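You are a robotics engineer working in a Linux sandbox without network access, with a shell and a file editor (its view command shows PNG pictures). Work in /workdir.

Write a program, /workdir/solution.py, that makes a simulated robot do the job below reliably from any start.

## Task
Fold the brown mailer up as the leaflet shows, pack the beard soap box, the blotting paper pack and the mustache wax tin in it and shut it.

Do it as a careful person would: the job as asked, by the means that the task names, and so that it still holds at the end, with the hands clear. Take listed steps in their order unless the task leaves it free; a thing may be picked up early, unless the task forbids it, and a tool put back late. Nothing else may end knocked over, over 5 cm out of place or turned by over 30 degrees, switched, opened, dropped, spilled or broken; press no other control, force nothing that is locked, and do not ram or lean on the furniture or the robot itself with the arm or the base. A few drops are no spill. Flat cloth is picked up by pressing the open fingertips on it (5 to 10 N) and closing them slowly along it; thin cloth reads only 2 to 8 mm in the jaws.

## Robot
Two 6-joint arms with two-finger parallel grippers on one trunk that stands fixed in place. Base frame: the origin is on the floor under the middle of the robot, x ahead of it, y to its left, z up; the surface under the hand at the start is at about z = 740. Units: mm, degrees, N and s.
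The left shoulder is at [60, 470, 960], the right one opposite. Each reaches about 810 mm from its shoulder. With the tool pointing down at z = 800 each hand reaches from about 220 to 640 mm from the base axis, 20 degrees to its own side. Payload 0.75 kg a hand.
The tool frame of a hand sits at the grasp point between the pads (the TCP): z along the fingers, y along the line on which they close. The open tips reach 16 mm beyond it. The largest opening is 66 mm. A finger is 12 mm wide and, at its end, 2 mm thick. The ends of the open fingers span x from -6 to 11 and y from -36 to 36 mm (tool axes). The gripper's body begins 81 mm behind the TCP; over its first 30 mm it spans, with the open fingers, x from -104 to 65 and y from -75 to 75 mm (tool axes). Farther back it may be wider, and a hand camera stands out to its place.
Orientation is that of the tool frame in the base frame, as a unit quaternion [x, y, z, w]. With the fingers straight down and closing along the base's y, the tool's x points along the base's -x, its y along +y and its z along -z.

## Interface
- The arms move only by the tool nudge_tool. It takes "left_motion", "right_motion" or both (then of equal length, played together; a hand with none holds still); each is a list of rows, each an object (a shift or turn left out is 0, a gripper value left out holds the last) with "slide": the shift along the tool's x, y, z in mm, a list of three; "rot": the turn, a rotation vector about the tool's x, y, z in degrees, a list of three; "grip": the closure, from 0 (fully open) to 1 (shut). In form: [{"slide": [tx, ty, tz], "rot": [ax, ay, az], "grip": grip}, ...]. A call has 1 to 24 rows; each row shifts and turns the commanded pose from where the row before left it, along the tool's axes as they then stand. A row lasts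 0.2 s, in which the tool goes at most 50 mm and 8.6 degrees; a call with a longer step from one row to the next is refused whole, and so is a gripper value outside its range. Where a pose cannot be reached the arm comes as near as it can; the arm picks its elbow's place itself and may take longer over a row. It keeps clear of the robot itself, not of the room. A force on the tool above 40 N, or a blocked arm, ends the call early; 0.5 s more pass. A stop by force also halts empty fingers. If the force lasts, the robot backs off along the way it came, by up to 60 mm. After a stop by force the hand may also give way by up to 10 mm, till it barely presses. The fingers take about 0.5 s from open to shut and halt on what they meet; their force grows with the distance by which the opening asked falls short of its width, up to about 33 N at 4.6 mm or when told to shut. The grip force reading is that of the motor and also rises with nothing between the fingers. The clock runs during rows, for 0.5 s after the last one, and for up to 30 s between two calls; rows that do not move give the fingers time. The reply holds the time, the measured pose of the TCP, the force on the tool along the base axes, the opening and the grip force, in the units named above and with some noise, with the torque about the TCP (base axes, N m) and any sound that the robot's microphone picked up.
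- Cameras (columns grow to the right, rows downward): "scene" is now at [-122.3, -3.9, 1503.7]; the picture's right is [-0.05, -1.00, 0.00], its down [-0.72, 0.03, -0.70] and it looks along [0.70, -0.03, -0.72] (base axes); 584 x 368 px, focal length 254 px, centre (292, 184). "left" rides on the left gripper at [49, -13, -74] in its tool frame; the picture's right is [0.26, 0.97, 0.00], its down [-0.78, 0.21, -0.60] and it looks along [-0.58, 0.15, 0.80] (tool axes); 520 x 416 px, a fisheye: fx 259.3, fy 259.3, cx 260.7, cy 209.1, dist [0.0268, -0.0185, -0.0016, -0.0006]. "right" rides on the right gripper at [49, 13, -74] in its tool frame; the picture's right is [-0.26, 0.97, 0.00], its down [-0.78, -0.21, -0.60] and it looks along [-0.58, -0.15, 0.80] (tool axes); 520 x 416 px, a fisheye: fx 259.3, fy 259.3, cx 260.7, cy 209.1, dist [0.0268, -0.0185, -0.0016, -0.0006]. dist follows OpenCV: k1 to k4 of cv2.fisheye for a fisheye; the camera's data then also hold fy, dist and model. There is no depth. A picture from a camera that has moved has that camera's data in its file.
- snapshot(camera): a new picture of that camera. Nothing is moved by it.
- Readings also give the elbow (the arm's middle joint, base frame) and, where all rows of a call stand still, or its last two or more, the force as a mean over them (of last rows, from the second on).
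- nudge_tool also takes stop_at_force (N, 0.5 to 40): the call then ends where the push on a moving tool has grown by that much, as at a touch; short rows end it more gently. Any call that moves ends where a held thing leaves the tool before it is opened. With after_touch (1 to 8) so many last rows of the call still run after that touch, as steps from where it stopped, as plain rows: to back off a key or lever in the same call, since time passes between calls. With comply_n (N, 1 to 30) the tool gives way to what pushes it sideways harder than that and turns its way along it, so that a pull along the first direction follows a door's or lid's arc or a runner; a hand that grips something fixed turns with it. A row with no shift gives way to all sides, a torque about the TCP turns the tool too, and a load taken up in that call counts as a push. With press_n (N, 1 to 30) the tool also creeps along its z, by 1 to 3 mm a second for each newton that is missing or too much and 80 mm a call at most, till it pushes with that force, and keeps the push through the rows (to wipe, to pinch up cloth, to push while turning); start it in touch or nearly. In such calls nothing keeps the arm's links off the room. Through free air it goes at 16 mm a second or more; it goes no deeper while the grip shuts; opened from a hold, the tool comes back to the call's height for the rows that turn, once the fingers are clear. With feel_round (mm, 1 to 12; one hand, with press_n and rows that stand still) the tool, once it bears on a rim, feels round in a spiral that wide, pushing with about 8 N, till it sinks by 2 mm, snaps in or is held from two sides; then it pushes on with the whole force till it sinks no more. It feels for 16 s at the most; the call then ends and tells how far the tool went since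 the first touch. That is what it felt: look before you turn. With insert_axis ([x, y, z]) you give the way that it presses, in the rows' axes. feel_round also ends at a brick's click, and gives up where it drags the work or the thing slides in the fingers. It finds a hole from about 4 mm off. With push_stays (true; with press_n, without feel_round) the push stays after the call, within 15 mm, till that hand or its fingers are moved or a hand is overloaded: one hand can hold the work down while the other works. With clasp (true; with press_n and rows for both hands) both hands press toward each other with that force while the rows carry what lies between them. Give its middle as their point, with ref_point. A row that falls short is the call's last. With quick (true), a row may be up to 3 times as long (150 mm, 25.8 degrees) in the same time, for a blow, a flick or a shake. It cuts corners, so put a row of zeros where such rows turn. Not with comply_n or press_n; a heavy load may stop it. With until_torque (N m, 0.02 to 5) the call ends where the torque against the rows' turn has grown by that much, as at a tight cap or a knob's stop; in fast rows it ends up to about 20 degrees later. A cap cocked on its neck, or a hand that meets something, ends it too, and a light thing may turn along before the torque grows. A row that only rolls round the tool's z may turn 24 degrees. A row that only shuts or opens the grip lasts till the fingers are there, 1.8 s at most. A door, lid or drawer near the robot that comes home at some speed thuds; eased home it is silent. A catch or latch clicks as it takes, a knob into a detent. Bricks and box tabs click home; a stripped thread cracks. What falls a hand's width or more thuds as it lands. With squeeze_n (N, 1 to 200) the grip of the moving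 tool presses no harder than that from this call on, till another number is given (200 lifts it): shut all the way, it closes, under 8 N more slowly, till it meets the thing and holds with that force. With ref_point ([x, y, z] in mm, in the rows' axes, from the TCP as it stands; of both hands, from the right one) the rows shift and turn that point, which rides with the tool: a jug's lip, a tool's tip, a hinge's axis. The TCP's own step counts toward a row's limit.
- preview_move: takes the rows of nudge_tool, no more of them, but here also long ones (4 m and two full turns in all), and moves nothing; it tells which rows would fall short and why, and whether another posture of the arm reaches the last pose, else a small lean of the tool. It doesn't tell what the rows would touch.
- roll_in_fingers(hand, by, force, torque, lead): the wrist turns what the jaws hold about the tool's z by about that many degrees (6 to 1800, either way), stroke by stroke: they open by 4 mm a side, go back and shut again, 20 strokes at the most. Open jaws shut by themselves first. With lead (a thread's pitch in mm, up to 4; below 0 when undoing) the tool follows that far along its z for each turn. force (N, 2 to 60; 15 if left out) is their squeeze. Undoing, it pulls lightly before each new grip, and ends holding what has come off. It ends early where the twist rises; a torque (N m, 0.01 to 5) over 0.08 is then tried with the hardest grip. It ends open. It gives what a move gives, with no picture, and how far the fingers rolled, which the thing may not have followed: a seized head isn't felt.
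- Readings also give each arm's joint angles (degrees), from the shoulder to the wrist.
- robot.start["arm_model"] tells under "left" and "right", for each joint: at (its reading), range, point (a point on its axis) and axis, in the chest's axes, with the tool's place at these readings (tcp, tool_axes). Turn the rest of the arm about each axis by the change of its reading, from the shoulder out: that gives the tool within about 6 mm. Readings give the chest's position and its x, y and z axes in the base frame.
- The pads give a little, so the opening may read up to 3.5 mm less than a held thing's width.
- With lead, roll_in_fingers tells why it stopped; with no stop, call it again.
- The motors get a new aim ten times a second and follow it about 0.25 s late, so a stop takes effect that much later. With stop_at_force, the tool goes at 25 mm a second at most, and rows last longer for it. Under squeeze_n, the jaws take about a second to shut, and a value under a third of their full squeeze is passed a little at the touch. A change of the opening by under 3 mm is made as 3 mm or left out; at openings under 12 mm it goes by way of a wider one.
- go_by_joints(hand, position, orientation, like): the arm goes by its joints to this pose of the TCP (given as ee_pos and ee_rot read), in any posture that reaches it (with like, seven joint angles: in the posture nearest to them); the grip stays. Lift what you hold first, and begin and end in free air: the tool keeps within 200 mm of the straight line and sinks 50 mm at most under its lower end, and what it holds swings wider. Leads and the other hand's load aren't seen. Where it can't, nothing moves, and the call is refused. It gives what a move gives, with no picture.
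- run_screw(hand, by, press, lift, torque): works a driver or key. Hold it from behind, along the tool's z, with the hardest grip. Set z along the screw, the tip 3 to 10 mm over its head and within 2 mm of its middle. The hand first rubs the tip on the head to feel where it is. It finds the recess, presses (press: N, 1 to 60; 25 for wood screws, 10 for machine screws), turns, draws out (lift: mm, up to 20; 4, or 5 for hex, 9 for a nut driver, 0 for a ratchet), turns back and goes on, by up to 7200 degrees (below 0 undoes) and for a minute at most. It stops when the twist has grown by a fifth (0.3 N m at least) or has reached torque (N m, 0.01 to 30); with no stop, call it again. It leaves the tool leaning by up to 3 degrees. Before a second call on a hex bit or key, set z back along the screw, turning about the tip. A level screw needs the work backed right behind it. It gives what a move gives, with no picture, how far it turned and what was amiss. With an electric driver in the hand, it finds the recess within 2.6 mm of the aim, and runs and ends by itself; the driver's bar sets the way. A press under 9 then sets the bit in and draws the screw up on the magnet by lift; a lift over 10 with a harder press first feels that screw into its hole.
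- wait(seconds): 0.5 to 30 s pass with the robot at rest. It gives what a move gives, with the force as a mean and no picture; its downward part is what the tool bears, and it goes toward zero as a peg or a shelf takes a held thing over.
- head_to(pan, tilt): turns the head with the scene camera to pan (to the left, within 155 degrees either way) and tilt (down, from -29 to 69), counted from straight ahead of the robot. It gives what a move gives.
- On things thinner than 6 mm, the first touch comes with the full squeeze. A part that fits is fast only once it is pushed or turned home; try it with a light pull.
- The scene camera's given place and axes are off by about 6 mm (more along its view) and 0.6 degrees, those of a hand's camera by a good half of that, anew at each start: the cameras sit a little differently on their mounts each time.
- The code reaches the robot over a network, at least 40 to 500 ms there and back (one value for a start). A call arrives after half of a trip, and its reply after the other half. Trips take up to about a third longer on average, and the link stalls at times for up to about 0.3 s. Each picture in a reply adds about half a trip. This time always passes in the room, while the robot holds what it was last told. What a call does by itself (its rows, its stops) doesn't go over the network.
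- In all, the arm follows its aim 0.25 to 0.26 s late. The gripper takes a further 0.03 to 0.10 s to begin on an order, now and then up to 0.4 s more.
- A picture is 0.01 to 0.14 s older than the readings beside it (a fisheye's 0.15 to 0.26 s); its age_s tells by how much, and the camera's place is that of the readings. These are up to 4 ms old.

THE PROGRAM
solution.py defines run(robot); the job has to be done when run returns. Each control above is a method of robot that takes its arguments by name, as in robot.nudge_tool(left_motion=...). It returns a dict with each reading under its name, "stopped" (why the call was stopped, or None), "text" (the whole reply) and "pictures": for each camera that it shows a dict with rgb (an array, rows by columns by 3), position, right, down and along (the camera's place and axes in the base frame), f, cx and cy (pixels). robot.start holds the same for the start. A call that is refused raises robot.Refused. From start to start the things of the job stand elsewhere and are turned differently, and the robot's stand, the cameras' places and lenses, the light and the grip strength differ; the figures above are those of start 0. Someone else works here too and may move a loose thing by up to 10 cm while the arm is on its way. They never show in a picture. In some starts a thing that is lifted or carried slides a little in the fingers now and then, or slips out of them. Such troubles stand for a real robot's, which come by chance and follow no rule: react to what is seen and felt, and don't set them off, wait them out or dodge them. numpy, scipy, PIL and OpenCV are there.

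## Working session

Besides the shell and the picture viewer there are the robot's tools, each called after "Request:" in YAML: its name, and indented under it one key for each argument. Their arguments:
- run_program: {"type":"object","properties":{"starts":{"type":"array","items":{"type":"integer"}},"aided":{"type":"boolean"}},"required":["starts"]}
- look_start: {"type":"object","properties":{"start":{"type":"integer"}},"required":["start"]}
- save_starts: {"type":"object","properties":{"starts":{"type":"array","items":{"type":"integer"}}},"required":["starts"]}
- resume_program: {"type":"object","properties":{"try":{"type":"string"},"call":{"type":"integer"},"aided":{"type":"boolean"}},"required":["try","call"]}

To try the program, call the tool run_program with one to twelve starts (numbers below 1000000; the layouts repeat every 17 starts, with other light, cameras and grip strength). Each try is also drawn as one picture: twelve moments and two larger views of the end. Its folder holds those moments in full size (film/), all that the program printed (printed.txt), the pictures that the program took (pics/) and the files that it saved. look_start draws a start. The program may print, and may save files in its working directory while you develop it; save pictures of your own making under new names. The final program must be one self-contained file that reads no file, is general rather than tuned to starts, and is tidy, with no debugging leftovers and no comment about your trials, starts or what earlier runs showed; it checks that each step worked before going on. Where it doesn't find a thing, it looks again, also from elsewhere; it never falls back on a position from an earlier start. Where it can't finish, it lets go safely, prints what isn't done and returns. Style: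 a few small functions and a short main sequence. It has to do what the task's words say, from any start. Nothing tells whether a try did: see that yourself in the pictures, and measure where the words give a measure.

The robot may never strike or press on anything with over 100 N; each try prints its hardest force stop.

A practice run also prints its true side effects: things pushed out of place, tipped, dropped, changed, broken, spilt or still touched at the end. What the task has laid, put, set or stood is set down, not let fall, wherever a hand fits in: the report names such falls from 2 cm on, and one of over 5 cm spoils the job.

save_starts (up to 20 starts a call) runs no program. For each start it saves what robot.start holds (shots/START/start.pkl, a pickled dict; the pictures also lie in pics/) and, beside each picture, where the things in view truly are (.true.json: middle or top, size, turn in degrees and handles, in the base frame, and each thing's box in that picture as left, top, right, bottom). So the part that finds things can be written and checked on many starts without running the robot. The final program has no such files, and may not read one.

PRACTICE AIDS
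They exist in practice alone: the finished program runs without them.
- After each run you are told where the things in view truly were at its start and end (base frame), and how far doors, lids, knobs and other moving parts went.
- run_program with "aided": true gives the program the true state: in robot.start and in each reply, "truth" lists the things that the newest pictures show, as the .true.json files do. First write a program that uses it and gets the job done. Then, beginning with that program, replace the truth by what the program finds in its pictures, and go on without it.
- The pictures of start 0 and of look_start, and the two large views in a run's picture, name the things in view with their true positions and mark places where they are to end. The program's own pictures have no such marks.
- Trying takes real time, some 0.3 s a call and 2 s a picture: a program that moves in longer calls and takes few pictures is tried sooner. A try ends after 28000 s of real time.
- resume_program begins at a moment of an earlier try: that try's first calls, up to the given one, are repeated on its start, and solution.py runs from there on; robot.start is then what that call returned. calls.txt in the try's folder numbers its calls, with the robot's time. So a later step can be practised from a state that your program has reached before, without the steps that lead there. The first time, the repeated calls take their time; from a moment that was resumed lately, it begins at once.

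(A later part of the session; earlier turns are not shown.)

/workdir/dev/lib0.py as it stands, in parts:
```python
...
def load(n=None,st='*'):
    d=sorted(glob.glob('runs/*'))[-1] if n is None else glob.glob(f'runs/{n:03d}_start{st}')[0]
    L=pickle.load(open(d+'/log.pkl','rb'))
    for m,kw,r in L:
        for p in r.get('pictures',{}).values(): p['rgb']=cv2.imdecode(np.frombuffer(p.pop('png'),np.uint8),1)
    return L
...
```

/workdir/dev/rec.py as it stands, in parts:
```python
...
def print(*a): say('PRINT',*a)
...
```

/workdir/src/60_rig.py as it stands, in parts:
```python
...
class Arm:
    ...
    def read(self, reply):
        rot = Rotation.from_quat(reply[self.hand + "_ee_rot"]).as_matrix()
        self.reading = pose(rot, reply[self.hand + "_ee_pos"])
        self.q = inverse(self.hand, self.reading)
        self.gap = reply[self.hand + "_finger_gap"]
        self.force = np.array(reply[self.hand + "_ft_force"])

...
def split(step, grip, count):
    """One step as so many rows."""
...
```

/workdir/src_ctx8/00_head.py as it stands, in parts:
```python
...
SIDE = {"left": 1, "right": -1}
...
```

```bash
cd /workdir; cat dev/rec.py dev/build.py dev/full.py dev/tr.py dev/sv.py dev/lib.py dev/sum.py dev/ed.py; cat dev/seg dev/ss 2>/dev/null; ls; ls dev
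```

```text
import pickle as _pk, traceback as _tb
np.set_printoptions(precision=1,suppress=True,linewidth=170)
class Rec:
    def __init__(s,robot):
        s._r=robot; s.start=robot.start; s.Refused=robot.Refused; s.log=[]; s.n=0; s.truth={}; s._add('start',{},robot.start)
    def _add(s,m,kw,r):
        d={k:v for k,v in r.items() if k not in('pictures',)}
        d['pictures']={}
        for c,p in r.get('pictures',{}).items():
            d['pictures'][c]={k:v for k,v in p.items() if k!='rgb'}
            d['pictures'][c]['png']=cv2.imencode('.png',p['rgb'])[1].tobytes()
        s.log.append((m,kw,d)); s.last=r
    def note(s,tag,**kw): s.log.append(('note',dict(tag=tag,call=s.n,**kw),{}))
    def __getattr__(s,m):
        f=getattr(s._r,m)
        def g(**kw):
            r=f(**kw); s.n+=1; s._add(m,kw,r)
            for l in r.get('text','').split('\n'):
                if 'click' in l or 'thud' in l or 'sound' in l or 'crack' in l: say('SOUND',l[:120])
            return r
        return g
REC=[None]
def note(tag,**kw): REC[0].note(tag,**kw)
_upd=Belief.update
def _update(s,name,picture,*a,**k):
    x0,c0=s.x.copy(),s.cov.copy(); r=_upd(s,name,picture,*a,**k); note('fit',name=name,x0=x0,cov0=c0,x=s.x.copy(),share=r,args=a,edges=s.edges); return r
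Belief.update=_update
_mv=Rig.move
def _move(s,paths,*a,**k):
    try: _mv(s,paths,*a,**k)
    finally:
        for h in paths:
            A=s.arms[h]; note('moved',h=h,want=A.way.tool,tool=A.tool(),q=A.q.copy(),qd=s.belief.joints(h,A.way.tool),qc=inverse(h,A.command),heading=A.heading.copy(),trim=A.trim.copy(),force=A.way.force,ft=s.reply[h+'_ft_force'],box=s.belief.box())
Rig.move=_move
def say(*a): note('say',text=' '.join(str(x) for x in a))
def short(n): return n[13:].replace('lid wing','wing').replace('wall top','top').replace(' wall','').replace(' flap','')
def truth(rig,cam='scene',tag=''):
    R=REC[0]; T=[]
    for c in cam.split():
        t=rig.robot.snapshot(camera=c).get('truth') or []; T+=t.get('things',t) if isinstance(t,dict) else t
    d={short(t['name']):t['now'] for t in T if 'now' in t}; b=[(*t['centre'],wrap(t['yaw']+90),t['tilt']) for t in T if t['name']=='brown mailer'][:1]
    bel=rig.belief.angles(); sh=lambda k:k.replace('left ','L').replace('right ','R').replace(' ear','E')
    note('state',label=tag,angles={**bel,**d},box=pose(rz(b[0][3]),np.add(b[0][:3],(0,0,.4))) if b else rig.belief.box(),**{h:(a.tool(),a.gap) for h,a in rig.arms.items()})
    say('T',tag,' '.join(f'{sh(k)} {d[k]:.0f}'+(f'({bel[k]:.0f})' if abs(bel[k]-d[k])>2.5 and SHOW_BELIEF else '') for k in HINGES if k in d and (abs(d[k])>1.5 or SHOW_BELIEF and abs(bel[k])>3)),'| box',*[f'{v:.0f}' for v in (b[0] if b else ())],'bel',rig.belief.x[Belief.BOX][[0,1,5]],'F',*[np.round(a.force).astype(int) for a in rig.arms.values()]); return d
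SHOW_BELIEF=False
def where(rig,h,finger=0,tag=''):
    A=rig.arms[h]; B=inv(rig.belief.box())
    say(tag,h,'tip',apply(B,A.tip(finger)),'want',apply(B@A.way.tool,TIP+(0,finger*A.way.gap/2,0)),'gap',A.gap,'F',rig.reply[h+'_ft_force'],[l for l in rig.reply['text'].split('\n') if 'sound' in l or 'hear' in l])
def checkpoint(rig,name):
    import base64
    st=dict(x=rig.belief.x,cov=rig.belief.cov,arms={h:{k:(v.__dict__ if k=='way' else v) for k,v in a.__dict__.items() if k!='belief'} for h,a in rig.arms.items()},extra={k:v for k,v in rig.__dict__.items() if k not in('robot','belief','arms','reply','seen')})
    note('checkpoint',name=name,state=_pk.dumps(st))
def restore(rig):
    st=_pk.loads(STATE); rig.belief.x,rig.belief.cov=st['x'],st['cov']; rig.__dict__.update(st['extra']); rig.reply=rig.robot.start
    for h,d in st['arms'].items():
        w=d.pop('way'); rig.arms[h].__dict__.update(d); rig.arms[h].way=Way(w['tool'],w['gap'],w['force'])
def run(robot):
    REC[0]=r=Rec(robot)
    try: main(r)
    except Exception as e: say('ERR',[f'{f.name}:{f.lineno}' for f in _tb.extract_tb(e.__traceback__)][1:],repr(e)[:200])
    finally: _pk.dump(r.log,open('log.pkl','wb'))
def now(rig,*names):
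    t=rig.robot.last.get('truth') or []; d={short(x['name']):x['now'] for x in t if 'now' in x}; return [d.get(n) for n in names]
def watch(hand,holder):
    w=hand.arm.way; B=inv(hand.rig.belief.box()); want=apply(B@w.tool,TIP)*hand.mirror
    say(*['-' if a is None else f'{a:.0f}' for a in now(hand.rig,*WATCH)],'| want',want.round().astype(int),'off',hand.tip()-want,'gap',round(hand.arm.gap),'F',(hand.arm.force*hand.mirror).round().astype(int),holder.arm.force.round().astype(int))
def true_things(rig): return {t['name']:t for t in (rig.robot.last.get('truth') or []) if t['name'] in SIZE}
def report(rig,camera,name,thing):
    t=true_things(rig).get(name)
    if thing is None: say('see',camera,name[:5],None)
    elif t and VERBOSE: say('see',camera,name[:5],'err',thing.place[:2]-t['centre'][:2],round((thing.heading-t['yaw']+90)%180-90)*(name!=TIN),'miss',round(thing.miss,1),'!'*(thing.size!=SIZE[name]))
def things(rig):
    b=[t for t in rig.robot.last.get('truth') or [] if t['name']=='brown mailer']; B=inv(pose(rz(b[0]['yaw']+90),b[0]['centre']) if b else rig.belief.box())
    say('things',*[f"{n[:5]} {apply(B,t['centre']).round()} yaw {(t['yaw']+np.degrees(np.arctan2(B[1,0],B[0,0]))+90)%180-90:.0f} tilt {t['tilt']}" for n,t in true_things(rig).items()])
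VERBOSE=True

# ---- context 7
WATCH=[]
def print(*a): say('PRINT',*a)
_skipping=[None]
def skip(rig,aim):
    if _skipping[0] is None: _skipping[0]=RESUME is not None
    if _skipping[0]:
        if aim==RESUME: _skipping[0]=False
        return True
    if aim==globals().get('STOP'): raise KeyError('stop')
    return False
TRUTH={}
def mark(rig,label,cam='scene'):
    if cam: rig.robot.snapshot(camera=cam)
    for t in rig.robot.last.get('truth') or []: TRUTH[t['name']]=t
    d={short(n):t['now'] for n,t in TRUTH.items() if 'now' in t}; b=TRUTH.get('brown mailer'); bel=rig.belief.angles()
    box=pose(rz(b['yaw']+90),np.add(b['centre'],(0,0,.4))) if b else rig.belief.box()
    note('state',label=label,angles={**bel,**d},belief=bel,place=rig.belief.place(),box=box,clicks=rig.clicks,things={n:TRUTH[n] for n in SIZE if n in TRUTH},**{h:(a.tool(),a.gap) for h,a in rig.arms.items()})
    say('T',label); checkpoint(rig,label)
def checkpoint(rig,name):
    st=dict(x=rig.belief.x,cov=rig.belief.cov,arms={h:{k:(v.__dict__ if k=='way' else v) for k,v in a.__dict__.items() if k!='belief'} for h,a in rig.arms.items()},
      hands={h:dict(busy=a.busy,way_out=a.way_out) for h,a in rig.hands.items()},extra={k:v for k,v in rig.__dict__.items() if k not in('robot','belief','arms','reply','seen','hands','pictures')})
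    note('checkpoint',name=name,state=_pk.dumps(st))
_restore=restore
def restore(rig):
    _restore(rig)
    for h,d in _pk.loads(STATE).get('hands',{}).items(): rig.hands[h].__dict__.update(d)
_survey=survey
def survey(rig,goal=None):
    B=rig.belief; x,cov,prior=B.x.copy(),B.cov.copy(),B.angles(); n0=len(rig.robot.log)
    shares=_survey(rig,goal); names=list(rig.pictures); fresh={}
    for m,kw,r in rig.robot.log[n0:]:
        for t in r.get('truth') or []: fresh[t['name']]=t
    TRUTH.update(fresh); b=fresh.get('brown mailer'); true=np.array([*b['centre'][:2],wrap(b['yaw']+90)]) if b else None
    d={short(n):t['now'] for n,t in fresh.items() if 'now' in t}
    if b and not hasattr(rig,'bias'): rig.bias=B.place()-true
    note('survey',angles=d,prior=prior,true=true,things={n:TRUTH[n] for n in SIZE if n in TRUTH},x=x,cov=cov,names=names,goal=goal or {},post=B.angles(),shares=shares,err=B.place()-true-rig.bias if b else None)
    say('shares',*np.round(shares,2),'err',B.place()-true-rig.bias if b else '',*[f'{k} {d[k]:.0f}({B.angles()[k]:.0f})' for k in d if abs(d[k]-B.angles()[k])>5])
    return shares
def main(robot):
    rig=Rig(robot)
    if STATE: restore(rig)
    job(rig)
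"""build.py exp.py [run start checkpoint]: make solution.py for an experiment; prints what resume_program needs"""
import sys,glob,pickle
s=''.join(open(f).read() for f in sorted(glob.glob('/workdir/src/[0-8]*.py')))
s+=open('/workdir/dev/rec.py').read()+'\n'+open(sys.argv[1]).read()
if len(sys.argv)>2:
    d=glob.glob(f'/workdir/runs/{int(sys.argv[2]):03d}_start{sys.argv[3]}')[0]
    L=pickle.load(open(d+'/log.pkl','rb')); c=[kw for m,kw,r in L if m=='note' and kw['tag']=='checkpoint' and kw['name']==sys.argv[4]][int(sys.argv[5]) if len(sys.argv)>5 else -1]
    total=sum(m not in('note','start') for m,_,_ in L); lines=open(d+'/calls.txt').read().strip().split('\n'); last=int(lines[-1].split()[0])
    s+=f'\nSTATE={c["state"]!r}\nRESUME={sys.argv[4]!r}\n'; print('resume',d,'call',c['call']+last-total)
else: s+='\nSTATE=None\nRESUME=None\n'
compile(s,'solution.py','exec'); open('/workdir/solution.py','w').write(s)
VERBOSE=False
"""tr.py run start 'from label' 'to label' hinges...: true hinge angles at each call where they change"""
import sys,pickle,glob,numpy as np
L=pickle.load(open(glob.glob(f'/workdir/runs/{int(sys.argv[1]):03d}_start{sys.argv[2]}')[0]+'/log.pkl','rb'))
short=lambda n:n[13:].replace('lid wing','wing').replace('wall top','top').replace(' wall','').replace(' flap','')
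H=sys.argv[5].split(','); on=False; n=-1; cur={}; last=None; out=[]
for m,kw,r in L:
    if m=='note':
        if kw['tag']=='state':
            if on: out.append('|'+kw['label'][:12]+'|')
            if on and kw['label'].startswith(sys.argv[4]): break
            if kw['label'].startswith(sys.argv[3]): on=True
        continue
    n+=1
    for t in r.get('truth') or []:
        if 'now' in t: cur[short(t['name'])]=t['now']
        if t['name']=='brown mailer': cur.update(x=t['centre'][0],y=t['centre'][1],yaw=t['yaw']+90,tilt=t['tilt'])
    v=np.array([cur.get(h,0) for h in H])
    if on and (last is None or np.abs(v-last).max()>float(sys.argv[6] if len(sys.argv)>6 else 2.5)): last=v; out.append(f'{n}:'+'/'.join(f'{a:.0f}' for a in v))
print(sys.argv[2],' '.join(out))
"""sv.py run start [ids]: the real survey on logged pictures"""
exec(open('/workdir/dev/lib.py').read())
import time, multiprocessing as mp
sh=lambda k:k.replace('left ','L').replace('right ','R').replace('front ear','fe').replace('back ear','be').replace('outer','o').replace('inner','i').replace('top','t').replace('wing','w').replace('front','F').replace('back','B')
exec(os.environ.get('SET',''))
def old_goal(k,lab,A):
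    if len(k['names'])<3: return {}
    G={'lift':dict(back=22,lid=5),'raise the f':{'front':90,'left front ear':-20,'right front ear':-20},'raise the b':{'back':88,'lid':A['lid'],'left back ear':-15,'right back ear':-15},
      'fold in the r':{'back':88,'right front ear':90,'right back ear':90},'fold in the l':{'back':86,'left front ear':90,'left back ear':90},'roll the l':{'back':89,'left outer':90,'left top':88,'left inner':91,'left front ear':90,'left back ear':90},'seat':{'back':89,'lid':A['lid']}}
    return next((g for n,g in G.items() if lab.startswith(n)),{})
def one(a):
    run,st=a; S=surveys(run,st); out=[]; angles={n:0. for n in HINGES}; last=dict(angles); bias=None
    for i,(k,P,lab) in enumerate(S):
        B=Belief(); B.x,B.cov=k['x'].copy(),k['cov'].copy(); B.expect(angles,1)
        goal=k['goal'] if 'goal' in k else old_goal(k,lab,angles); last={**k['prior'],**k['angles']}
        if bias is None: bias=B.place()-k['true']
        t=time.time(); sh_=interpret(B,{c:Picture(p) for c,p in zip(k['names'],P)},goal); angles=B.angles(); f=dict(zip(HINGES,B.found[3:]))
        bad=[f"{sh(n)} {k['angles'][n]:.0f}:{f[n]:.0f}>{angles[n]:.0f}" for n in k['angles'] if abs(angles[n]-k['angles'][n])>5]
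        e=B.place()-k['true']-bias
        if bad or min(sh_)<0.6 or np.abs(e).max()>2.5 or os.environ.get('ALL'): out.append(f"{st}/{i} {lab[:16]} {time.time()-t:.0f}s {np.round(sh_,2)} s{(B.found[:3]-k['true']-bias).round(0)} e{e.round(1)} "+' '.join(bad))
    return f'{st}: {len(S)} surveys\n'+'\n'.join(out)
if __name__=='__main__':
    jobs=[(int(a.split('/')[0]),int(s)) for a in sys.argv[1:] for s in a.split('/')[1].split(',')]
    with mp.Pool(len(jobs)) as p: print('\n'.join(p.map(one,jobs)))
import glob,pickle,json,sys,os
for _f in sorted(glob.glob('/workdir/src/[0-8]*.py')): exec(compile(open(_f).read(),_f,'exec'))
sys.path.insert(0,'/workdir/dev')
from lib0 import sheet,load,pics
def overlay(p,edges=None,camera=None,angles=None,s=2):
    im=cv2.resize(p['rgb'],None,fx=s,fy=s,interpolation=cv2.INTER_CUBIC)
    if camera is not None:
        P=Picture(p); poses=fold(angles)
        for n in NAMES:
            o=np.array(PANELS[n][3],float); o=np.vstack([np.linspace(a,b,8) for a,b in zip(o,np.roll(o,-1,0))])
            c=apply(inv(camera)@poses[n],np.c_[o,np.zeros(len(o))]); q=(P.project(c)+.5)*s-.5
            if c[:,2].min()>5: cv2.polylines(im,[(q*4).astype(np.int32)],True,(0,120,255),1,cv2.LINE_AA,2)
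    if edges is not None:
        for a,g,h in zip(edges['at'],edges['agree'],edges['hidden']):
            cv2.circle(im,tuple((((a+.5)*s-.5)*4).astype(int)),5,(0,255,0) if g else (120,120,120) if h else (255,0,0),-1,cv2.LINE_AA,2)
    return im
TRUE=np.load('/workdir/dev/true_poses.npy')
def mpose(x,y,yaw): return pose(rz(yaw),[x,y,TABLE+CARD/2])
def true_pose(st): x,y,a=TRUE[st%17]; return mpose(x,y,a+90)
def rpose(r,h): return pose(Rotation.from_quat(r[h+'_ee_rot']).as_matrix(),r[h+'_ee_pos'])
def plot(series,path='/tmp/a.png',cols=3,size=(420,300)):
    """series: list of (title,[(x,y),...])"""
    ims=[]
    for title,cs in series:
        im=np.full((size[1],size[0],3),255,np.uint8); X=np.concatenate([c[0] for c in cs]); Y=np.concatenate([c[1] for c in cs])
        x0,x1,y0,y1=X.min(),X.max()+1e-9,Y.min(),Y.max()+1e-9
        f=lambda x,y:(int(45+(x-x0)/(x1-x0)*(size[0]-60)),int(size[1]-25-(y-y0)/(y1-y0)*(size[1]-55)))
        for t in np.linspace(0,1,5):
            x,y=x0+t*(x1-x0),y0+t*(y1-y0); cv2.line(im,f(x,y0),f(x,y1),(225,225,225)); cv2.line(im,f(x0,y),f(x1,y),(225,225,225))
            cv2.putText(im,f'{x:.3g}',(f(x,y0)[0]-15,size[1]-8),0,.35,(0,0,0)); cv2.putText(im,f'{y:.3g}',(2,f(x0,y)[1]),0,.35,(0,0,0))
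        for (x,y),col in zip(cs,[(0,0,200),(200,0,0),(0,150,0),(200,120,0),(150,0,150),(0,150,150)]*3):
            pts=[f(a,b) for a,b in zip(x,y)]; cv2.polylines(im,[np.array(pts)],False,col,1,cv2.LINE_AA)
            for p in pts: cv2.circle(im,p,2,col,-1)
        ims.append(im)
    sheet(ims,path,cols,labels=[s[0] for s in series])
def surveys(run,st):
    """the logged surveys: note, pictures, the label of the state that follows"""
    L=load(run,st); out=[]
    for i,(m,kw,r) in enumerate(L):
        if m=='note' and kw['tag']=='survey':
            P=[p for m2,_,r2 in L[max(0,i-12):i] if m2=='snapshot' for p in r2['pictures'].values()][-len(kw['names']):]
            lab=next((k['label'] for m2,k,_ in L[i:] if m2=='note' and k['tag']=='state'),'')
            out.append((kw,P,lab))
    return out
"""sum.py run [start] [-v]: the true state after each step"""
import sys,glob,pickle,numpy as np
sh=lambda k:k.replace('left ','L').replace('right ','R').replace('front ear','fe').replace('back ear','be').replace('outer','o').replace('inner','i').replace('top','t').replace('wing','w').replace('front','F').replace('back','B')
for d in sorted(glob.glob(f'/workdir/runs/{int(sys.argv[1]):03d}_start{sys.argv[2] if len(sys.argv)>2 else "*"}')):
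    L=pickle.load(open(d+'/log.pkl','rb')); s=int(d.split('start')[1]); out=[]; last={}; clicks=0
    for m,kw,r in L:
        if m!='note': continue
        if kw['tag']=='state':
            a=kw['angles']; ch=' '.join(f'{sh(k)}{v:.0f}' for k,v in a.items() if abs(v-last.get(k,0))>2.5); last.update({k:v for k,v in a.items() if abs(v-last.get(k,0))>2.5})
            b=kw['box']; lab=kw['label']; w=lab.split()
            if 'pack' in lab:
                t=kw['things'].get(lab[9:]); p=np.linalg.inv(b)@[*t['centre'],1]; ch+=f' ({p[0]:.0f},{p[1]:.0f},{p[2]:.0f})'+(f" tilt{t['tilt']}" if t['tilt']>3 else '')
            if 'bring' in lab: ch+=f' ({b[0,3]:.0f},{b[1,3]:.0f},{np.degrees(np.arctan2(b[1,0],b[0,0])):.0f})'
            if kw['clicks']>clicks: ch+=f" c{kw['clicks']-clicks}"; clicks=kw['clicks']
            out.append(f"{w[0]}: {ch}" if ch else w[0])
        if kw['tag']=='say' and kw['text'].startswith(('PRINT','ERR','view')): out.append('**'+kw['text'][:150]+'**')
    print(f'{s} (L{s%17}):',' | '.join(out))
def sub(f,a,b):
    f=f if '/' in f else __import__('glob').glob(f'/workdir/src/{f}*')[0]
    s=open(f).read(); assert s.count(a)==1,(f,s.count(a),a); open(f,'w').write(s.replace(a,b))
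def func(f,name,new):
    """replace a top-level function"""
    import re
    f=__import__('glob').glob(f'/workdir/src/{f}*')[0]; s=open(f).read()
    m=re.search(r'^def '+name+r'\(.*?(?=^\S|\Z)',s[:],re.S|re.M); a=m.start(); m2=re.search(r'^\S',s[s.index('\n',a)+1:],re.M); b=s.index('\n',a)+1+m2.start() if m2 else len(s)
    open(f,'w').write(s[:a]+(new.strip('\n')+'\n\n\n' if new else '')+s[b:])
#!/bin/bash
# seg RUN START 'from label' 'to label'
/workdir/dev/ss $1 $2 | awk -v a="T $3" -v b="T $4" 'index($0,a){f=1} f{print} index($0,b){if(f&&n++>=0&&!index($0,a))exit}' | cut -c1-170
#!/bin/bash
python3 /workdir/dev/show.py "$@" | sed 's/np.float64//g'
dev
pics
runs
shots
solution.py
src
src_ctx6
src_ctx7
src_ctx8
start0
build.py
cal1.pkl
cal1.py
cal2.py
cal3.py
cal4.pkl
cal4.py
cal5.py
calls.py
d.py
dd
de
df
dry.py
e1.py
e10.py
e11.py
e12.py
e13.py
e14.py
e15.py
e16.py
e17.py
e18.py
e19.py
e2.py
e20.py
e21.py
e22.py
e3.py
e4.py
e5.py
e6.py
e7.py
e8.py
e9.py
e_cal.py
ed.py
fing.py
full.py
geo.py
kin.py
lib.py
lib0.py
mosaic.png
mosaic.py
moves.py
poses004.pkl
rec.py
seg
series.py
show.py
ss
sum.py
sv.py
tr.py
true_poses.npy
view.py
```

```bash
cd /workdir; cp -r src src_ctx9; export OMP_NUM_THREADS=1 OPENBLAS_NUM_THREADS=1; python3 dev/sum.py 50 | cut -c1-1300
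```

```text
35 (L1): cal | clear | bring:  (282,10,2) | lift | bring:  (361,8,2) | raise: B32 Lfe-38 Rfe-38 | raise: F94 Lbe-37 Rbe-37 | fold: F89 B95 Rfe89 Rbe92 | fold: B82 Lfe91 Lbe90 | raised: Lt11 Li6 | rolled: Lo89 Lt85 Li71 Lw6 | roll: Lt81 Li99 c2 | seat: Lt90 Li89 | raised: B89 Rt8 Ri10 | rolled: Ro90 Rt99 Ri50 | roll: Rt82 Ri98 c2 | seat: Rt91 Ri89 | pack:  (-2,48,12) | pack:  (6,-49,11) | **PRINT pack the mustache wax tin: no hand gets at the mustache wax tin** | pack:  (6,-49,11) | pack:  (4,-2,11) | fold: tuck64 | fold: Lw90 | fold: Rw94 | shut: lid91 tuck88
38 (L4): cal | clear | bring:  (289,13,-4) | **PRINT lift the lid: the edge slipped off the finger** | lift | lift | bring:  (362,8,-1) | raise: B32 Lfe-36 Rfe-36 | raise: F93 Lbe-25 Rbe-25 | **PRINT fold in the right ears: a move was stopped: out of reach** | fold: F89 B90 Rbe88 | fold: B81 Lfe90 Lbe90 | raised: Lo49 Lt8 Li10 | rolled: B76 Lo89 Lt44 Li105 | roll: Lo51 Lt33 Li72 Lw9 | seat | **PRINT roll the right wall: the edge slipped off the finger** | roll: B85 Lo43 | **ERR ['main:1766', 'job:1642', 'fold_up:1620', 'achieve:1594'] Unfinished('could not roll the right wall')**
39 (L5): cal | clear | bring:  (287,9,2) | lift | bring:  (369,8,1) | raise: B32 Lfe-38 Rfe-38 | raise: F94 Lbe-33 Rbe-33 | fold: F90 B93 Rfe87 Rbe89 | fold: B82 Lfe93 Lbe89 | raised: Lo42 Lt24 Li4 | rolled: B91 Lo88 Lt81 Li74 Lfe89 | roll: Lt75 Li104 | seat: Lt88 Li91 c2 | raised: Rt12 Ri12 | rolled: Ro90 Rt99 Ri50 Rfe90 | roll: Rt80 Ri99 c2 | seat: Rt92 Ri87 | pack:  (5,47,12) | **PRINT pack the mustache wax tin: a move was stopped: stopped in row 13 (right hand): the held thing left the tool; the commanded pose is now the measu** | pack:  (-3,-142,8) | **PRINT pack the mustache wax tin: no hand gets at the mustache wax tin**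 | pack:  (-3,-142,8) | **PRINT pack the mustache wax tin: no hand gets at the mustache wax tin** | pack:  (-3,-142,8) | **PRINT pack the mustache wax tin: no hand gets at the mustache wax tin** | pack:  (-3,-142,8) | **ERR ['main:1766', 'job:1644', 'achieve:1594'] Unfinished('could not pack the mustache wax tin')**
41 (L7): cal | clear | bring:  (281,12,1) | **PRINT lift the lid: the edge slipped off the finger** | lift | **PRINT lift the lid: the edge slipped off the finger** | lift | **PRINT lift the lid: the edge slipped off the finger** | lift | **ERR ['main:1766', 'job:1642', 'fold_up:1608', 'achieve:1594'] Unfinished('could not lift the lid')**
42 (L8): cal | **PRINT clear the bench: the blotting paper pack is not where it was** | clear | clear | bring:  (288,11,8) | bring:  (282,10,2) | **PRINT lift the lid: the edge slipped off the finger** | lift | **PRINT lift the lid: the edge slipped off the finger** | lift | lift | bring:  (359,11,1) | raise: B33 Lfe-34 Rfe-34 | raise: F93 Lbe-30 Rbe-30 | fold: F90 B92 Rfe91 Rbe91 | fold: B81 Lfe86 Lbe91 | raised: Lt10 Li5 | rolled: B84 Lo89 Lt92 Li65 Lfe89 Lw6 | roll: Lt80 Li100 c2 | seat: Lt87 Li92 | raised: B88 Rt12 Ri7 | rolled: Ro90 Rt99 Ri50 | roll: Rt80 Ri99 c2 | seat: Rt88 Ri91 | pack:  (9,51,12) | pack:  (4,-46,11) | **PRINT pack the blotting paper pack: no hand gets at the blotting paper pack** | pack:  (306,327,8) | **PRINT pack the blotting paper pack: no hand gets at the blotting paper pack** | pack:  (306,327,8) | **PRINT pack the blotting paper pack: no hand gets at the blotting paper pack** | pack:  (306,327,8) | **PRINT pack the blotting paper pack: no hand gets at the blotting paper pack** | pack:  (306,327,8) | **ERR ['main:1766', 'job:1644', 'achieve:1594'] Unfinished('could not pack the blotting paper pack')**
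43 (L9): cal | clear | bring:  (280,10,0) | lift | bring:  (360,7,0) | raise: B32 Lfe-35 Rfe-35 | raise: F93 Rbe-34 | fold: B94 Lbe-34 Rfe94 Rbe91 | fold: B83 Lfe96 | raised: F90 Lt10 Li10 Lbe91 | rolled: B77 Lo89 Lt49 Li105 | roll: Lo51 Lt33 Li72 Lfe90 Lw8 | seat | raised: B85 Lo44 Rt5 Ri13 | rolled: B90 Ro90 Rt98 Ri52 | roll: Rt81 Ri98 c2 | seat: Rt94 Ri85 | pack:  (-2,50,12) | pack:  (6,-46,11) | pack: Lo47 (1,0,11) | fold: tuck67 | fold: Lw91 Rt91 Ri88 | fold: Lw88 Rw92 | shut: lid92 Rt95 Ri85
45 (L11): cal | clear | clear | bring:  (291,16,6) | bring:  (283,10,0) | lift | bring:  (365,11,1) | raise: B32 Lfe-38 Rfe-38 | raise: F94 Lbe-36 Rbe-36 | fold: F90 B95 Rfe91 Rbe92 | fold: B81 Lfe89 Lbe91 | raised: Lo49 Lt8 Li9 | rolled: B84 Lo89 Lt91 Li64 Lw5 | roll: Lt78 Li101 | seat: Lt89 Li90 c2 | raised: B88 Rt9 Ri8 | rolled: Ro90 Rt99 Ri51 | roll: Rt80 Ri99 c2 | seat: Rt91 Ri89 | pack: Rbe90 (6,47,12) | pack:  (4,-46,11) | pack:  (3,-1,11) | fold: tuck67 Rt93 Ri86 | fold: Lw92 | fold: Rw95 | shut: lid91 tuck88
46 (L12): cal | clear | bring:  (278,10,-3) | lift | bring:  (355,13,0) | raise: B32 | **PRINT raise the front wall: the edge slipped off the finger** | raise: F38 | **PRINT raise the front wall: a move was stopped: stopped in row 10 (right hand): the force on the tool passed its limit at 40 N (the readings are from ** | raise | **PRINT raise the front wall: the edge slipped off the finger** | raise | **ERR ['main:1766', 'job:1642', 'fold_up:1610', 'achieve:1594'] Unfinished('could not raise the front wall')**
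```

```bash
cd /workdir; for s in 38 41 42 35; do echo == $s; dev/seg 50 $s 'bring the blank to 278' 'lift the lid' | head -24; done
```

```text
== 38
[27] T bring the blank to 278
[29] shares 0.94 0.86 err [-0.6 -0.2  0.3]
[30] 0 -0 0 | want [181 104   3] off [ 2.4  0.1 -0.4] gap 66 F [ 5 -4  0] [-1 -1 17]
[30] 0 -0 0 | want [181 104   3] off [-0.1 -0.  -0.4] gap 66 F [2 2 0] [-2 -3 17]
[30] 0 -0 -0 | want [181 104   3] off [-0.4  0.2 -0.1] gap 66 F [11  0  5] [-5 -4 19]
[30] 0 -0 0 | want [162 104  78] off [-27.9 -28.   -4.6] gap 66 F [ 4 -4 -2] [-6 -3 18]
[30] PRINT lift the lid: the edge slipped off the finger
== 41
[27] T bring the blank to 278
[29] shares 0.82 0.92 err [-1.1  0.2  0.2]
[30] 0 -0 0 | want [181 104   3] off [ 1.6  1.3 -0.6] gap 66 F [ 4 -2 -2] [ 0  0 17]
[30] 0 -0 -0 | want [181 104   3] off [-0.9  0.7 -0.4] gap 66 F [4 0 6] [ 0  3 17]
[30] 0 -0 -0 | want [181 104   3] off [-1.8  1.   0. ] gap 66 F [12  0  5] [-4  0 17]
[30] 0 -0 -0 | want [162 104  77] off [-25.1 -19.1  -2.1] gap 66 F [ 3 -2 -1] [-4 -1 19]
[30] PRINT lift the lid: the edge slipped off the finger
== 42
[35] T bring the blank to 278
[38] shares 0.91 0.91 0.86 err [-0.7  1.   0.4]
[38] T bring the blank to 278
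[40] shares 0.87 0.87 err [-1.3  0.2  0.3]
[41] 0 -0 0 | want [181 104   3] off [ 1.3  1.8 -0.6] gap 66 F [ 4 -3 -2] [ 0  1 17]
[41] 0 -0 0 | want [181 104   3] off [-2.   1.5 -0.7] gap 66 F [ 5 -2  1] [-1  0 18]
[41] 0 -0 -0 | want [181 104   3] off [-2.   1.6 -0.4] gap 66 F [11  2  6] [-5 -1 19]
[41] 0 -0 1 | want [162 104  78] off [-26.6 -19.7  -1.9] gap 66 F [ 3 -2 -2] [-4 -4 22]
[41] PRINT lift the lid: the edge slipped off the finger
== 35
[27] T bring the blank to 278
[29] shares 0.8 0.91 err [-0.  -0.1  0.2]
[30] 0 -0 0 | want [181 104   4] off [ 1.3  1.4 -0.4] gap 66 F [ 5 -4 -1] [-3 -4 16]
[30] 0 -0 -0 | want [181 104   4] off [-0.   1.6 -0.7] gap 66 F [ 4 -1  5] [-3 -2 16]
[30] 0 -0 0 | want [181 104   4] off [-1.5  2.6 -0.1] gap 66 F [8 6 1] [-7 -6 16]
[30] 18 13 12 | want [162 104  79] off [-2.3  3.1 -2.1] gap 66 F [8 1 0] [-6 -6 16]
[30] 4 -1 -0 | want [185 106  28] off [ 0.2  0.3 -0.8] gap 66 F [-3  2  1] [ 0  1 14]
[30] 3 -1 -0 | want [181 104   4] off [ 0.7 -0.  -0.1] gap 66 F [ 4 -2 -2] [ 0  0 14]
[30] 3 -1 -0 | want [181 104   4] off [-0.7  0.3 -0.5] gap 66 F [ 6 -2  8] [-2 -1 14]
[30] 3 -1 -1 | want [181 104   4] off [-2.   0.   0.2] gap 66 F [9 1 3] [-7 -6 18]
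[30] 41 12 10 | want [120 104 117] off [1.5 0.3 0.7] gap 66 F [6 0 0] [-6 -4 16]
[30] 72 12 10 | want [ 53 104 133] off [-1.  -1.6  3.9] gap 66 F [ 3 -2  3] [-2 -2 15]
[30] 36 1 2 | want [146 104  98] off [ 1.1  0.2 -1.3] gap 66 F [-3  3  1] [-2 -2 16]
[33] shares 0.85 0.84 0.81 err [-0.7  0.2 -0.2]
[33] T lift the lid
```

```bash
cd /workdir; dev/seg 50 46 'bring the blank to 362' 'raise the back' | head -40; echo; dev/seg 50 45 'bring the blank to 362' 'raise the front' | head -20; dev/seg 50 43 'bring the blank to 362' 'raise the front' | head -20
```

```text
[38] T bring the blank to 362
[40] shares 0.94 0.87 err [0.5 0.8 0.3]
[41] 0 32 0 | want [-87  26  -1] off [-5.4 -0.1 -0.4] gap 66 F [-4  5  3] [ 4  5 23]
[41] 0 32 0 | want [-87  26  -1] off [-5.3 -0.6 -0.4] gap 66 F [-6  3  5] [ 4  4 21]
[41] 0 32 0 | want [-87  26  -1] off [-5.3 -1.7 -0.2] gap 66 F [-16   6   6] [ 6  2 21]
[41] 0 32 0 | want [-80  26  26] off [14.4  4.8 -3.8] gap 65 F [ 1 -1 -2] [ 5  1 21]
[41] 0 32 0 | want [-92  26   7] off [-0.6  1.3 -0.5] gap 65 F [0 0 1] [ 1  3 23]
[41] 0 32 0 | want [-87  26   3] off [-3.5 -0.8 -0.2] gap 66 F [-2  0  1] [ 1  2 23]
[41] 0 32 0 | want [-87  26   3] off [-1.7  0.2 -0.1] gap 66 F [-3  1  3] [ 4  3 25]
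[41] 0 32 0 | want [-87  26   3] off [-0.  -0.7  0. ] gap 66 F [-12   2   9] [ 9  4 20]
[41] 32 32 0 | want [-68  26  37] off [-9.8 -1.5 -1.8] gap 66 F [-11   4  -1] [ 7  3 23]
[41] 38 32 0 | want [19 42 33] off [ 6.3  6.6 -4.3] gap 65 F [-2  1  1] [ 3  2 21]
[41] 38 32 0 | want [23 42 27] off [ 4.6  5.3 -3.8] gap 65 F [-2  2  1] [ 3  3 23]
[41] 38 32 0 | want [23 42 27] off [ 5.5  5.  -3.9] gap 65 F [-2  0  1] [ 4  2 23]
[41] 38 32 0 | want [-36  35  53] off [-0.7  0.3  0.9] gap 65 F [-2  2  1] [ 1  2 23]
[44] shares 0.94 0.91 0.9 err [-0.2  0.3  0.1]
[44] T raise the front wall
[46] shares 0.89 0.85 err [ 0.1 -0.3 -0. ]
[47] 35 32 0 | want [-87  26   2] off [-4.4  1.  -0.4] gap 66 F [-4  4  1] [-2 -1 23]
[47] 35 32 0 | want [-87  26   2] off [-4.4  0.6 -0.5] gap 66 F [-6  4  5] [-1  0 20]
[47] 35 32 0 | want [-87  26   2] off [-4.5 -0.8 -0.3] gap 66 F [-16   7   6] [ 7  2 21]
[47] 57 32 0 | want [-80  26  30] off [27.1  8.8  3.8] gap 66 F [-1 -2 -3] [ 6  0 23]
[47] PRINT raise the front wall: the edge slipped off the finger
[50] shares 0.95 0.91 0.91 err [ 0.4 -0.1 -0.1]
[50] T raise the front wall
[52] shares 0.88 0.85 err [ 0.5 -0.1 -0.1]
[53] 37 32 0 | want [-87  26   2] off [-3.9 -0.5 -0.5] gap 66 F [-2  0 -3] [ 0  1 21]
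[53] 36 32 0 | want [-87  26   2] off [-3.6  3.2 -1.3] gap 66 F [-2  0  2] [ 3  1 21]
[53] 36 32 0 | want [-87  26   2] off [-3.7  1.8 -1.4] gap 66 F [-12   1   4] [ 8  3 21]
[53] PRINT raise the front wall: a move was stopped: stopped in row 10 (right hand): the force on the tool passed its limit at 40 N (the readings are from after the stop)
[56] shares 0.95 0.9 0.91 err [-0.1 -0.3  0.1]
[56] T raise the front wall
[58] shares 0.83 0.86 err [ 0.4  0.2 -0. ]
[59] 35 32 0 | want [-87  26   3] off [-6.   1.5 -0.5] gap 66 F [-7 13 18] [-1 -3 19]
[59] 35 32 0 | want [-87  26   3] off [ 8.9 -1.8  0.5] gap 65 F [-1  0  1] [-2 -3 18]
[59] 35 32 0 | want [-87  26   3] off [ 9.1 -3.   0.9] gap 66 F [-10   1   9] [ 4 -2 20]
[59] 55 32 0 | want [-80  26  30] off [27.3 11.4 -4.1] gap 66 F [-2 -2 -4] [ 4 -1 20]
[59] PRINT raise the front wall: the edge slipped off the finger
[62] shares 0.95 0.9 0.9 err [ 0.5  0.  -0.2]
[62] T raise the front wall

[52] T bring the blank to 362
[54] shares 0.73 0.83 err [ 1.6 -0.4 -0.3]
[55] 0 32 0 | want [-87  26   4] off [-1.2  1.6  0.9] gap 66 F [0 2 2] [-1 -1 22]
[55] 0 32 0 | want [-87  26   4] off [0.9 2.7 0.8] gap 66 F [-4  2  2] [ 1  1 23]
[55] -0 32 0 | want [-87  26   4] off [1.1 1.9 0.6] gap 66 F [-14   3   8] [ 6  2 18]
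[55] 25 32 0 | want [-80  26  31] off [ 0.8  1.8 -0.7] gap 66 F [-9  0 -1] [ 5  1 18]
[55] 9 32 0 | want [-92  26  12] off [-1.5  2.9 -0.4] gap 66 F [ 1 -1  1] [ 1  0 22]
[55] 9 32 0 | want [-87  26   4] off [-1.6  1.8 -0.4] gap 66 F [-1  2  0] [ 0  1 22]
[55] 9 32 0 | want [-87  26   4] off [-1.3  1.3 -0.6] gap 66 F [-4  3  6] [ 1  1 20]
[55] 10 32 0 | want [-87  26   4] off [ 4.4  2.8 -0.2] gap 66 F [-12   5   6] [ 9  4 19]
[55] 46 32 0 | want [-68  26  38] off [2.8 2.8 0.1] gap 66 F [-5  0 -3] [ 6  2 18]
[55] 141 32 -10 | want [19 42 33] off [-3.  -0.6  2.7] gap 66 F [-8  6 13] [ 2  2 20]
[55] 148 32 -29 | want [23 42 27] off [-3.4 -0.6  4.2] gap 66 F [-8  8 17] [ 1  2 21]
[55] 152 32 -45 | want [23 42 25] off [-1.9 -0.6  3.5] gap 66 F [-6  6 14] [ 2  1 20]
[55] 157 32 -63 | want [23 42 23] off [ 0.1 -0.6  1.8] gap 66 F [-4  2 10] [ 1  1 21]
[55] 158 32 -70 | want [23 42 23] off [ 0.5 -0.5  0.8] gap 66 F [-4  3  9] [ 3  2 20]
[55] 94 32 -38 | want [-36  35  53] off [-1.8  0.5 -0.3] gap 66 F [-2  3  1] [ 1 -1 23]
[58] shares 0.73 0.78 0.78 err [ 1.4 -0.5 -0.8]
[58] T raise the front wall
[36] T bring the blank to 362
[38] shares 0.87 0.8 err [ 0.6  0.8 -0.7]
[39] 0 32 0 | want [-87  26   3] off [-3.5 -0.2 -0.3] gap 66 F [-2  3  3] [ 4  6 14]
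[39] 0 32 0 | want [-87  26   3] off [-1.3  0.4 -0.4] gap 66 F [-3  0  4] [ 6  7 11]
[39] 0 32 0 | want [-87  26   3] off [-0.7  0.2 -0.1] gap 66 F [-14   2   7] [ 6  1 13]
[39] 23 32 0 | want [-80  26  31] off [ 2.   1.6 -2.5] gap 66 F [-9 -1 -2] [ 6  1 14]
[39] 9 32 0 | want [-92  26  12] off [-0.5  2.5 -2.3] gap 66 F [ 0 -1  0] [ 0 -1 16]
[39] 9 32 0 | want [-87  26   3] off [-2.  -0.2 -0.7] gap 66 F [-2  4  2] [ 2  4 13]
[39] 9 32 0 | want [-87  26   3] off [-1.3  0.2 -0.4] gap 66 F [-4  0  4] [ 2  2 15]
[39] 9 32 0 | want [-87  26   3] off [ 5.8  2.6 -0.3] gap 66 F [-11   0   6] [ 8  4 14]
[39] 42 32 0 | want [-68  26  38] off [ 1.9  2.3 -2. ] gap 66 F [-6  0 -1] [ 4  1 13]
[39] 141 32 -10 | want [19 42 33] off [-1.4 -0.8  1.9] gap 66 F [-8  5 12] [ 0  0 12]
[39] 146 32 -25 | want [23 42 27] off [-2.3 -0.8  4.5] gap 66 F [-8  8 15] [ 1  1 13]
[39] 149 32 -32 | want [23 42 25] off [-1.1 -1.   4.9] gap 66 F [-8  6 16] [ 2 -1 14]
[39] 153 32 -49 | want [23 42 23] off [ 0.6 -0.6  3.9] gap 66 F [-7  4 14] [ 2  0 14]
[39] 157 32 -66 | want [23 42 23] off [ 2.1 -0.6  1. ] gap 66 F [-3  1  8] [ 1  0 15]
[39] 93 32 -35 | want [-36  35  53] off [-0.2  1.  -0.8] gap 66 F [-2  2  1] [ 0  0 16]
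[42] shares 0.9 0.79 0.74 err [-0.   0.9 -0. ] left front ear -35(-43) right front ear -35(-42)
[42] T raise the front wallException ignored on flushing sys.stdout:
BrokenPipeError: [Errno 32] Broken pipe
```

```bash
cd /workdir; dev/seg 50 38 'raise the back' 'fold in the left' | head -30; cat dev/calls.py; grep -n "out of reach" runs/050_start38/calls.txt | head
```

```text
[53] T raise the back wall
[55] shares 0.88 0.72 err [-0.1 -0.7  0.3] front 89(106) right front ear -36(-44)
[55] 149 81 | want [32 57 20] off [ 0.5  3.2 -2.1] gap 0 F [-2  2  2] [ 0  3 14]
[55] 88 81 | want [ 19 104  21] off [-1.4  3.4 -3.3] gap 0 F [-1  2  1] [-1  2 12]
[55] PRINT fold in the right ears: a move was stopped: out of reach
[58] shares 0.9 0.78 0.77 err [ 0.6 -0.8  0.4] right front ear -36(90)
[58] T fold in the right ears
[60] shares 0.83 0.81 err [ 0.2 -0.3  0.5] right front ear -36(90)
[60] 152 80 | want [32 57 20] off [ 3.9  0.2 -0.4] gap 0 F [-2  2  2] [2 3 9]
[60] 90 80 | want [ 19 104  21] off [ 3.5  0.9 -1.9] gap 0 F [-1  2  1] [0 2 8]
[60] 155 90 | want [-32  57  20] off [-1.1 -1.7 -2.7] gap 0 F [-1  1  2] [ 1  2 10]
[60] 90 90 | want [-19 104  21] off [ 1.7  1.  -2. ] gap 0 F [ 2  0 -3] [0 0 8]
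[63] shares 0.88 0.76 0.69 err [ 0.9 -0.9  0. ] right front ear -36(90)
[63] T fold in the left ears
"""calls.py run start 'text of a say' before after: the calls round a say"""
import os,sys,pickle,glob,numpy as np
np.set_printoptions(precision=1,suppress=True,linewidth=170)
L=pickle.load(open(glob.glob(f'/workdir/runs/{int(sys.argv[1]):03d}_start{sys.argv[2]}')[0]+'/log.pkl','rb'))
i=[k for k,(m,kw,r) in enumerate(L) if m=='note' and kw['tag']=='say' and sys.argv[3] in kw['text']][int(sys.argv[6]) if len(sys.argv)>6 else 0]
idx=[k for k,(m,kw,r) in enumerate(L) if m!='note']; j=np.searchsorted(idx,i)
for n in range(j-int(sys.argv[4]),j+int(sys.argv[5])):
    m,kw,r=L[idx[n]]; hs=[h for h in('left','right') if h+'_motion' in kw]
    print(n,m[:5],*[f"{h[0]}{len(kw[h+'_motion'])}" for h in hs],*([f"| {np.array(r[h+'_ee_pos'])} F{np.array(r[h+'_ft_force']).round().astype(int)} g{r[h+'_finger_gap']:.0f}" for h in('left','right')] if 'left_ee_pos' in r else []),(r.get('stopped') or '')[:30],r.get('heard',''),*[f"box {t['centre']} {t['yaw']+90} t{t['tilt']}" for t in r.get('truth') or [] if t['name']=='brown mailer'],*[f"{t['name'][13:]} {t['now']}" for t in r.get('truth') or [] if t['name'][13:] in os.environ.get('W','').split(',')])
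```

```bash
cd /workdir; export OMP_NUM_THREADS=1 OPENBLAS_NUM_THREADS=1; cat > /tmp/o.py <<'E'
exec(open('/workdir/dev/lib.py').read())
np.set_printoptions(precision=1,suppress=True,linewidth=170)
for run,st in ((50,38),(49,22)):
    L=load(run,st)
    for i,(m,kw,r) in enumerate(L):
        if m!='note' and 'out of reach' in r.get('text',''):
            print(run,st,i,m,[l[:400] for l in r['text'].split('\n') if 'reach' in l])
            h=[k for k in kw if 'motion' in k]; print(h,[len(kw[k]) for k in h], r['right_joint angles'], r['left_joint angles'])
            for j in range(i-3,i+2):
                m2,k2,r2=L[j]
                if m2=='note' and k2['tag']=='moved': print('moved',k2['h'],k2['q'],k2['qd'],k2['qc'],k2['want'][:3,3])
                elif m2!='note': print(m2,r2.get('right_joint angles'),r2.get('left_joint angles'))
E
python3 /tmp/o.py; dev/seg 50 38 'bring the blank to 362' 'raise the back' | grep shares
```

```text
50 38 907 nudge_tool ["right hand out of reach, approached as far as the arm can: row 8 (row 8: the arm would meet the robot's body; short by 3.0 mm and 0.0 degrees)"]
['right_motion'] [9] [45.0, 31.9, 0.0, 139.2, 121.6, 46.2, -59.7] [55.4, 32.3, 0.0, 101.6, 19.9, 31.7, 127.6]
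moved right [ 22.1  24.1 126.8  83.7  46.9 109. ] [ 22.4  24.3 126.1  83.1  47.  110.1] [ 22.2  22.6 126.3  83.2  47.1 110.4] [ 375.5 -196.4  835.4]
nudge_tool [30.7, 14.3, 0.0, 150.0, 101.6, 46.2, -50.5] [55.4, 32.3, 0.0, 101.6, 19.9, 31.7, 127.6]
moved right [ 30.7  14.3 150.  101.6  46.2 -50.6] [ 30.6  14.9 149.4 101.1  46.7 -50.1] [ 30.7  13.5 149.6 101.4  46.3 -50.4] [ 252.5 -206.   832.7]
nudge_tool [45.0, 31.9, 0.0, 139.2, 121.6, 46.2, -59.7] [55.4, 32.3, 0.0, 101.6, 19.9, 31.7, 127.6]
moved right [ 45.   31.9 139.3 121.7  46.3 -59.7] [ 45.   31.9 139.3 121.7  46.3 -59.7] [ 45.   31.3 139.  121.7  46.1 -59.8] [ 249.4 -136.   772.2]
[44] shares 0.89 0.84 err [ 0.2 -0.7  0.4]
[48] shares 0.9 0.75 0.65 err [-0.5 -0.2  0.1] right front ear -36(-43)
[50] shares 0.88 0.8 err [-0.2 -0.2  0.1] right front ear -36(-43) front 93(106)
[53] shares 0.93 0.7 0.71 err [ 0.4 -0.7  0.3] right front ear -36(-44)Traceback (most recent call last):
  File "/tmp/o.py", line 4, in <module>
    L=load(run,st)
  File "/workdir/dev/lib0.py", line 47, in load
    d=sorted(glob.glob('runs/*'))[-1] if n is None else glob.glob(f'runs/{n:03d}_start{st}')[0]
                                                        ~~~~~~~~~~~~~~~~~~~~~~~~~~~~~~~~~~~~^^^
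IndexError: list index out of range
```

```bash
cd /workdir; export OMP_NUM_THREADS=1 OPENBLAS_NUM_THREADS=1; cat > /tmp/o.py <<'E'
exec(open('/workdir/dev/lib.py').read())
np.set_printoptions(precision=1,suppress=True,linewidth=170)
import re
for d in sorted(glob.glob('runs/0[45]*_start*')):
    try: L=pickle.load(open(d+'/log.pkl','rb'))
    except: continue
    for i,(m,kw,r) in enumerate(L):
        if m!='note' and 'out of reach' in r.get('text',''):
            print(d,i,m,[len(kw[k]) for k in kw if 'motion' in k],[l[:330] for l in r['text'].split('\n') if 'reach' in l])
L=load(50,38); print(L[907][2]['text'][:600])
E
python3 /tmp/o.py; ls runs | tail -30 | tr '\n' ' '; df -h /workdir | tail -1
```

```text
runs/044_start22 170 nudge_tool [3] ["right hand out of reach, approached as far as the arm can: row 3 (row 3: the arm would meet the robot's body; short by 6.0 mm and 0.0 degrees)"]
runs/044_start22 246 nudge_tool [3] ["right hand out of reach, approached as far as the arm can: row 3 (row 3: the arm would meet the robot's body; short by 9.0 mm and 0.0 degrees)"]
runs/044_start22 292 nudge_tool [3] ["right hand out of reach, approached as far as the arm can: row 2 (row 2: the arm would meet the robot's body; short by 3.0 mm and 0.0 degrees)"]
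runs/050_start38 907 nudge_tool [9] ["right hand out of reach, approached as far as the arm can: row 8 (row 8: the arm would meet the robot's body; short by 3.0 mm and 0.0 degrees)"]
time: 601.0
left_ee_pos: [303.4, 53.8, 784.6]
left_ee_rot: [-0.685, 0.71, -0.12, -0.111]
left_ft_force: [-1.4, 1.3, 11.9]
left_torque: [-0.07, 0.04, 0.0]
left_finger_gap: 2.0
left_grip_force: 24.9
left_joint angles: [55.4, 32.3, 0.0, 101.6, 19.9, 31.7, 127.6]
left_elbow: [180.0, 296.1, 1182.0]
right_ee_pos: [221.7, -134.6, 762.2]
right_ee_rot: [0.107, 0.895, 0.421, -0.103]
right_ft_force: [-0.3, -0.7, 2.5]
right_torque: [-0.03, -0.03, 0.02]
right_finger_gap: 0.0
right_grip_force: 19.1
right_joint angles: [45.0, 31.9, 0.0, 139.2, 121.6, 46.2, -59.7]
right_elbow: [207.9, -322.0, 1182.9]
right ha
042_start15 043_start20 043_start23 043_start29 044_start17 044_start19 044_start22 044_start27 044_start37 045_start17 045_start19 045_start27 045_start37 046_start17 047_start17 048_start17 049_start15 049_start17 049_start19 049_start23 049_start27 049_start37 050_start35 050_start38 050_start39 050_start41 050_start42 050_start43 050_start45 050_start46 /dev/vda        252G  3.6G   78G   5% /
```

```bash
cd /workdir; export OMP_NUM_THREADS=1 OPENBLAS_NUM_THREADS=1; cat > /tmp/o.py <<'E'
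exec(open('/workdir/dev/lib.py').read())
np.set_printoptions(precision=1,suppress=True,linewidth=170)
import re
for d in sorted(glob.glob('runs/0[345]*_start*')):
    try: L=pickle.load(open(d+'/log.pkl','rb'))
    except: continue
    held={}; out=[]
    for i,(m,kw,r) in enumerate(L):
        if m=='note' or 'left_ee_pos' not in r: continue
        for h in SIDE:
            g=r[h+'_finger_gap']; p=np.array(r[h+'_ee_pos']); f=r[h+'_grip_force']
            rows=kw.get(h+'_motion')
            if h not in held and rows and len(rows)==1 and rows[0].get('grip')==1 and 'slide' not in rows[0] and 30<g<48: held[h]=[r['time'],p,0,g]
            elif h in held:
                H=held[h]; H[2]+=np.linalg.norm(p-H[1]); H[1]=p
                if 'left the tool' in (r.get('stopped') or '') or g<25: out.append(f"SLIP({h[0]} {r['time']-H[0]:.0f}s {H[2]:.0f}mm z{p[2]:.0f})"); del held[h]
                elif rows and rows[-1].get('grip',1)<0.9: out.append(f"ok({r['time']-H[0]:.0f}s {H[2]:.0f})"); del held[h]
    if out: print(d[5:],*out)
E
python3 /tmp/o.py
```

```text
042_start15 ok(25s 523) SLIP(r 9s 162mm z795) ok(20s 406) ok(22s 590)
043_start20 ok(20s 118) ok(20s 239)
043_start23 ok(18s 130) ok(19s 189)
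043_start29 ok(17s 332)
044_start17 ok(16s 242)
044_start19 ok(17s 107) ok(18s 198)
044_start22 ok(20s 146)
044_start27 ok(20s 106) ok(18s 117)
044_start37 ok(15s 222)
045_start17 ok(16s 135) ok(18s 257)
045_start19 ok(16s 106) ok(18s 200)
045_start27 ok(19s 102) ok(19s 116)
045_start37 ok(16s 107) ok(17s 240)
049_start15 ok(16s 116) ok(20s 161)
049_start17 ok(16s 137) ok(15s 235)
049_start19 ok(18s 108) ok(17s 207) ok(25s 648) ok(22s 597) ok(30s 573)
049_start23 ok(16s 195) ok(20s 194) SLIP(l 5s 188mm z790) ok(23s 475) ok(22s 551) ok(29s 536)
049_start27 ok(16s 91) ok(17s 123)
049_start37 ok(16s 112) ok(18s 287) ok(27s 541) ok(20s 511) ok(28s 632)
050_start35 ok(18s 146) ok(22s 174) ok(33s 518) ok(30s 547) ok(36s 666)
050_start38 ok(14s 127) ok(15s 121)
050_start39 ok(16s 139) ok(16s 129) ok(26s 662) SLIP(r 9s 311mm z844)
050_start41 ok(16s 158) ok(15s 162)
050_start42 ok(19s 174) ok(22s 561) ok(27s 478)
050_start43 ok(19s 151) ok(19s 159) ok(27s 522) ok(26s 548) ok(25s 530)
050_start45 ok(17s 173) ok(24s 491) ok(29s 499) ok(24s 673)
050_start46 ok(17s 145) ok(18s 377)
```

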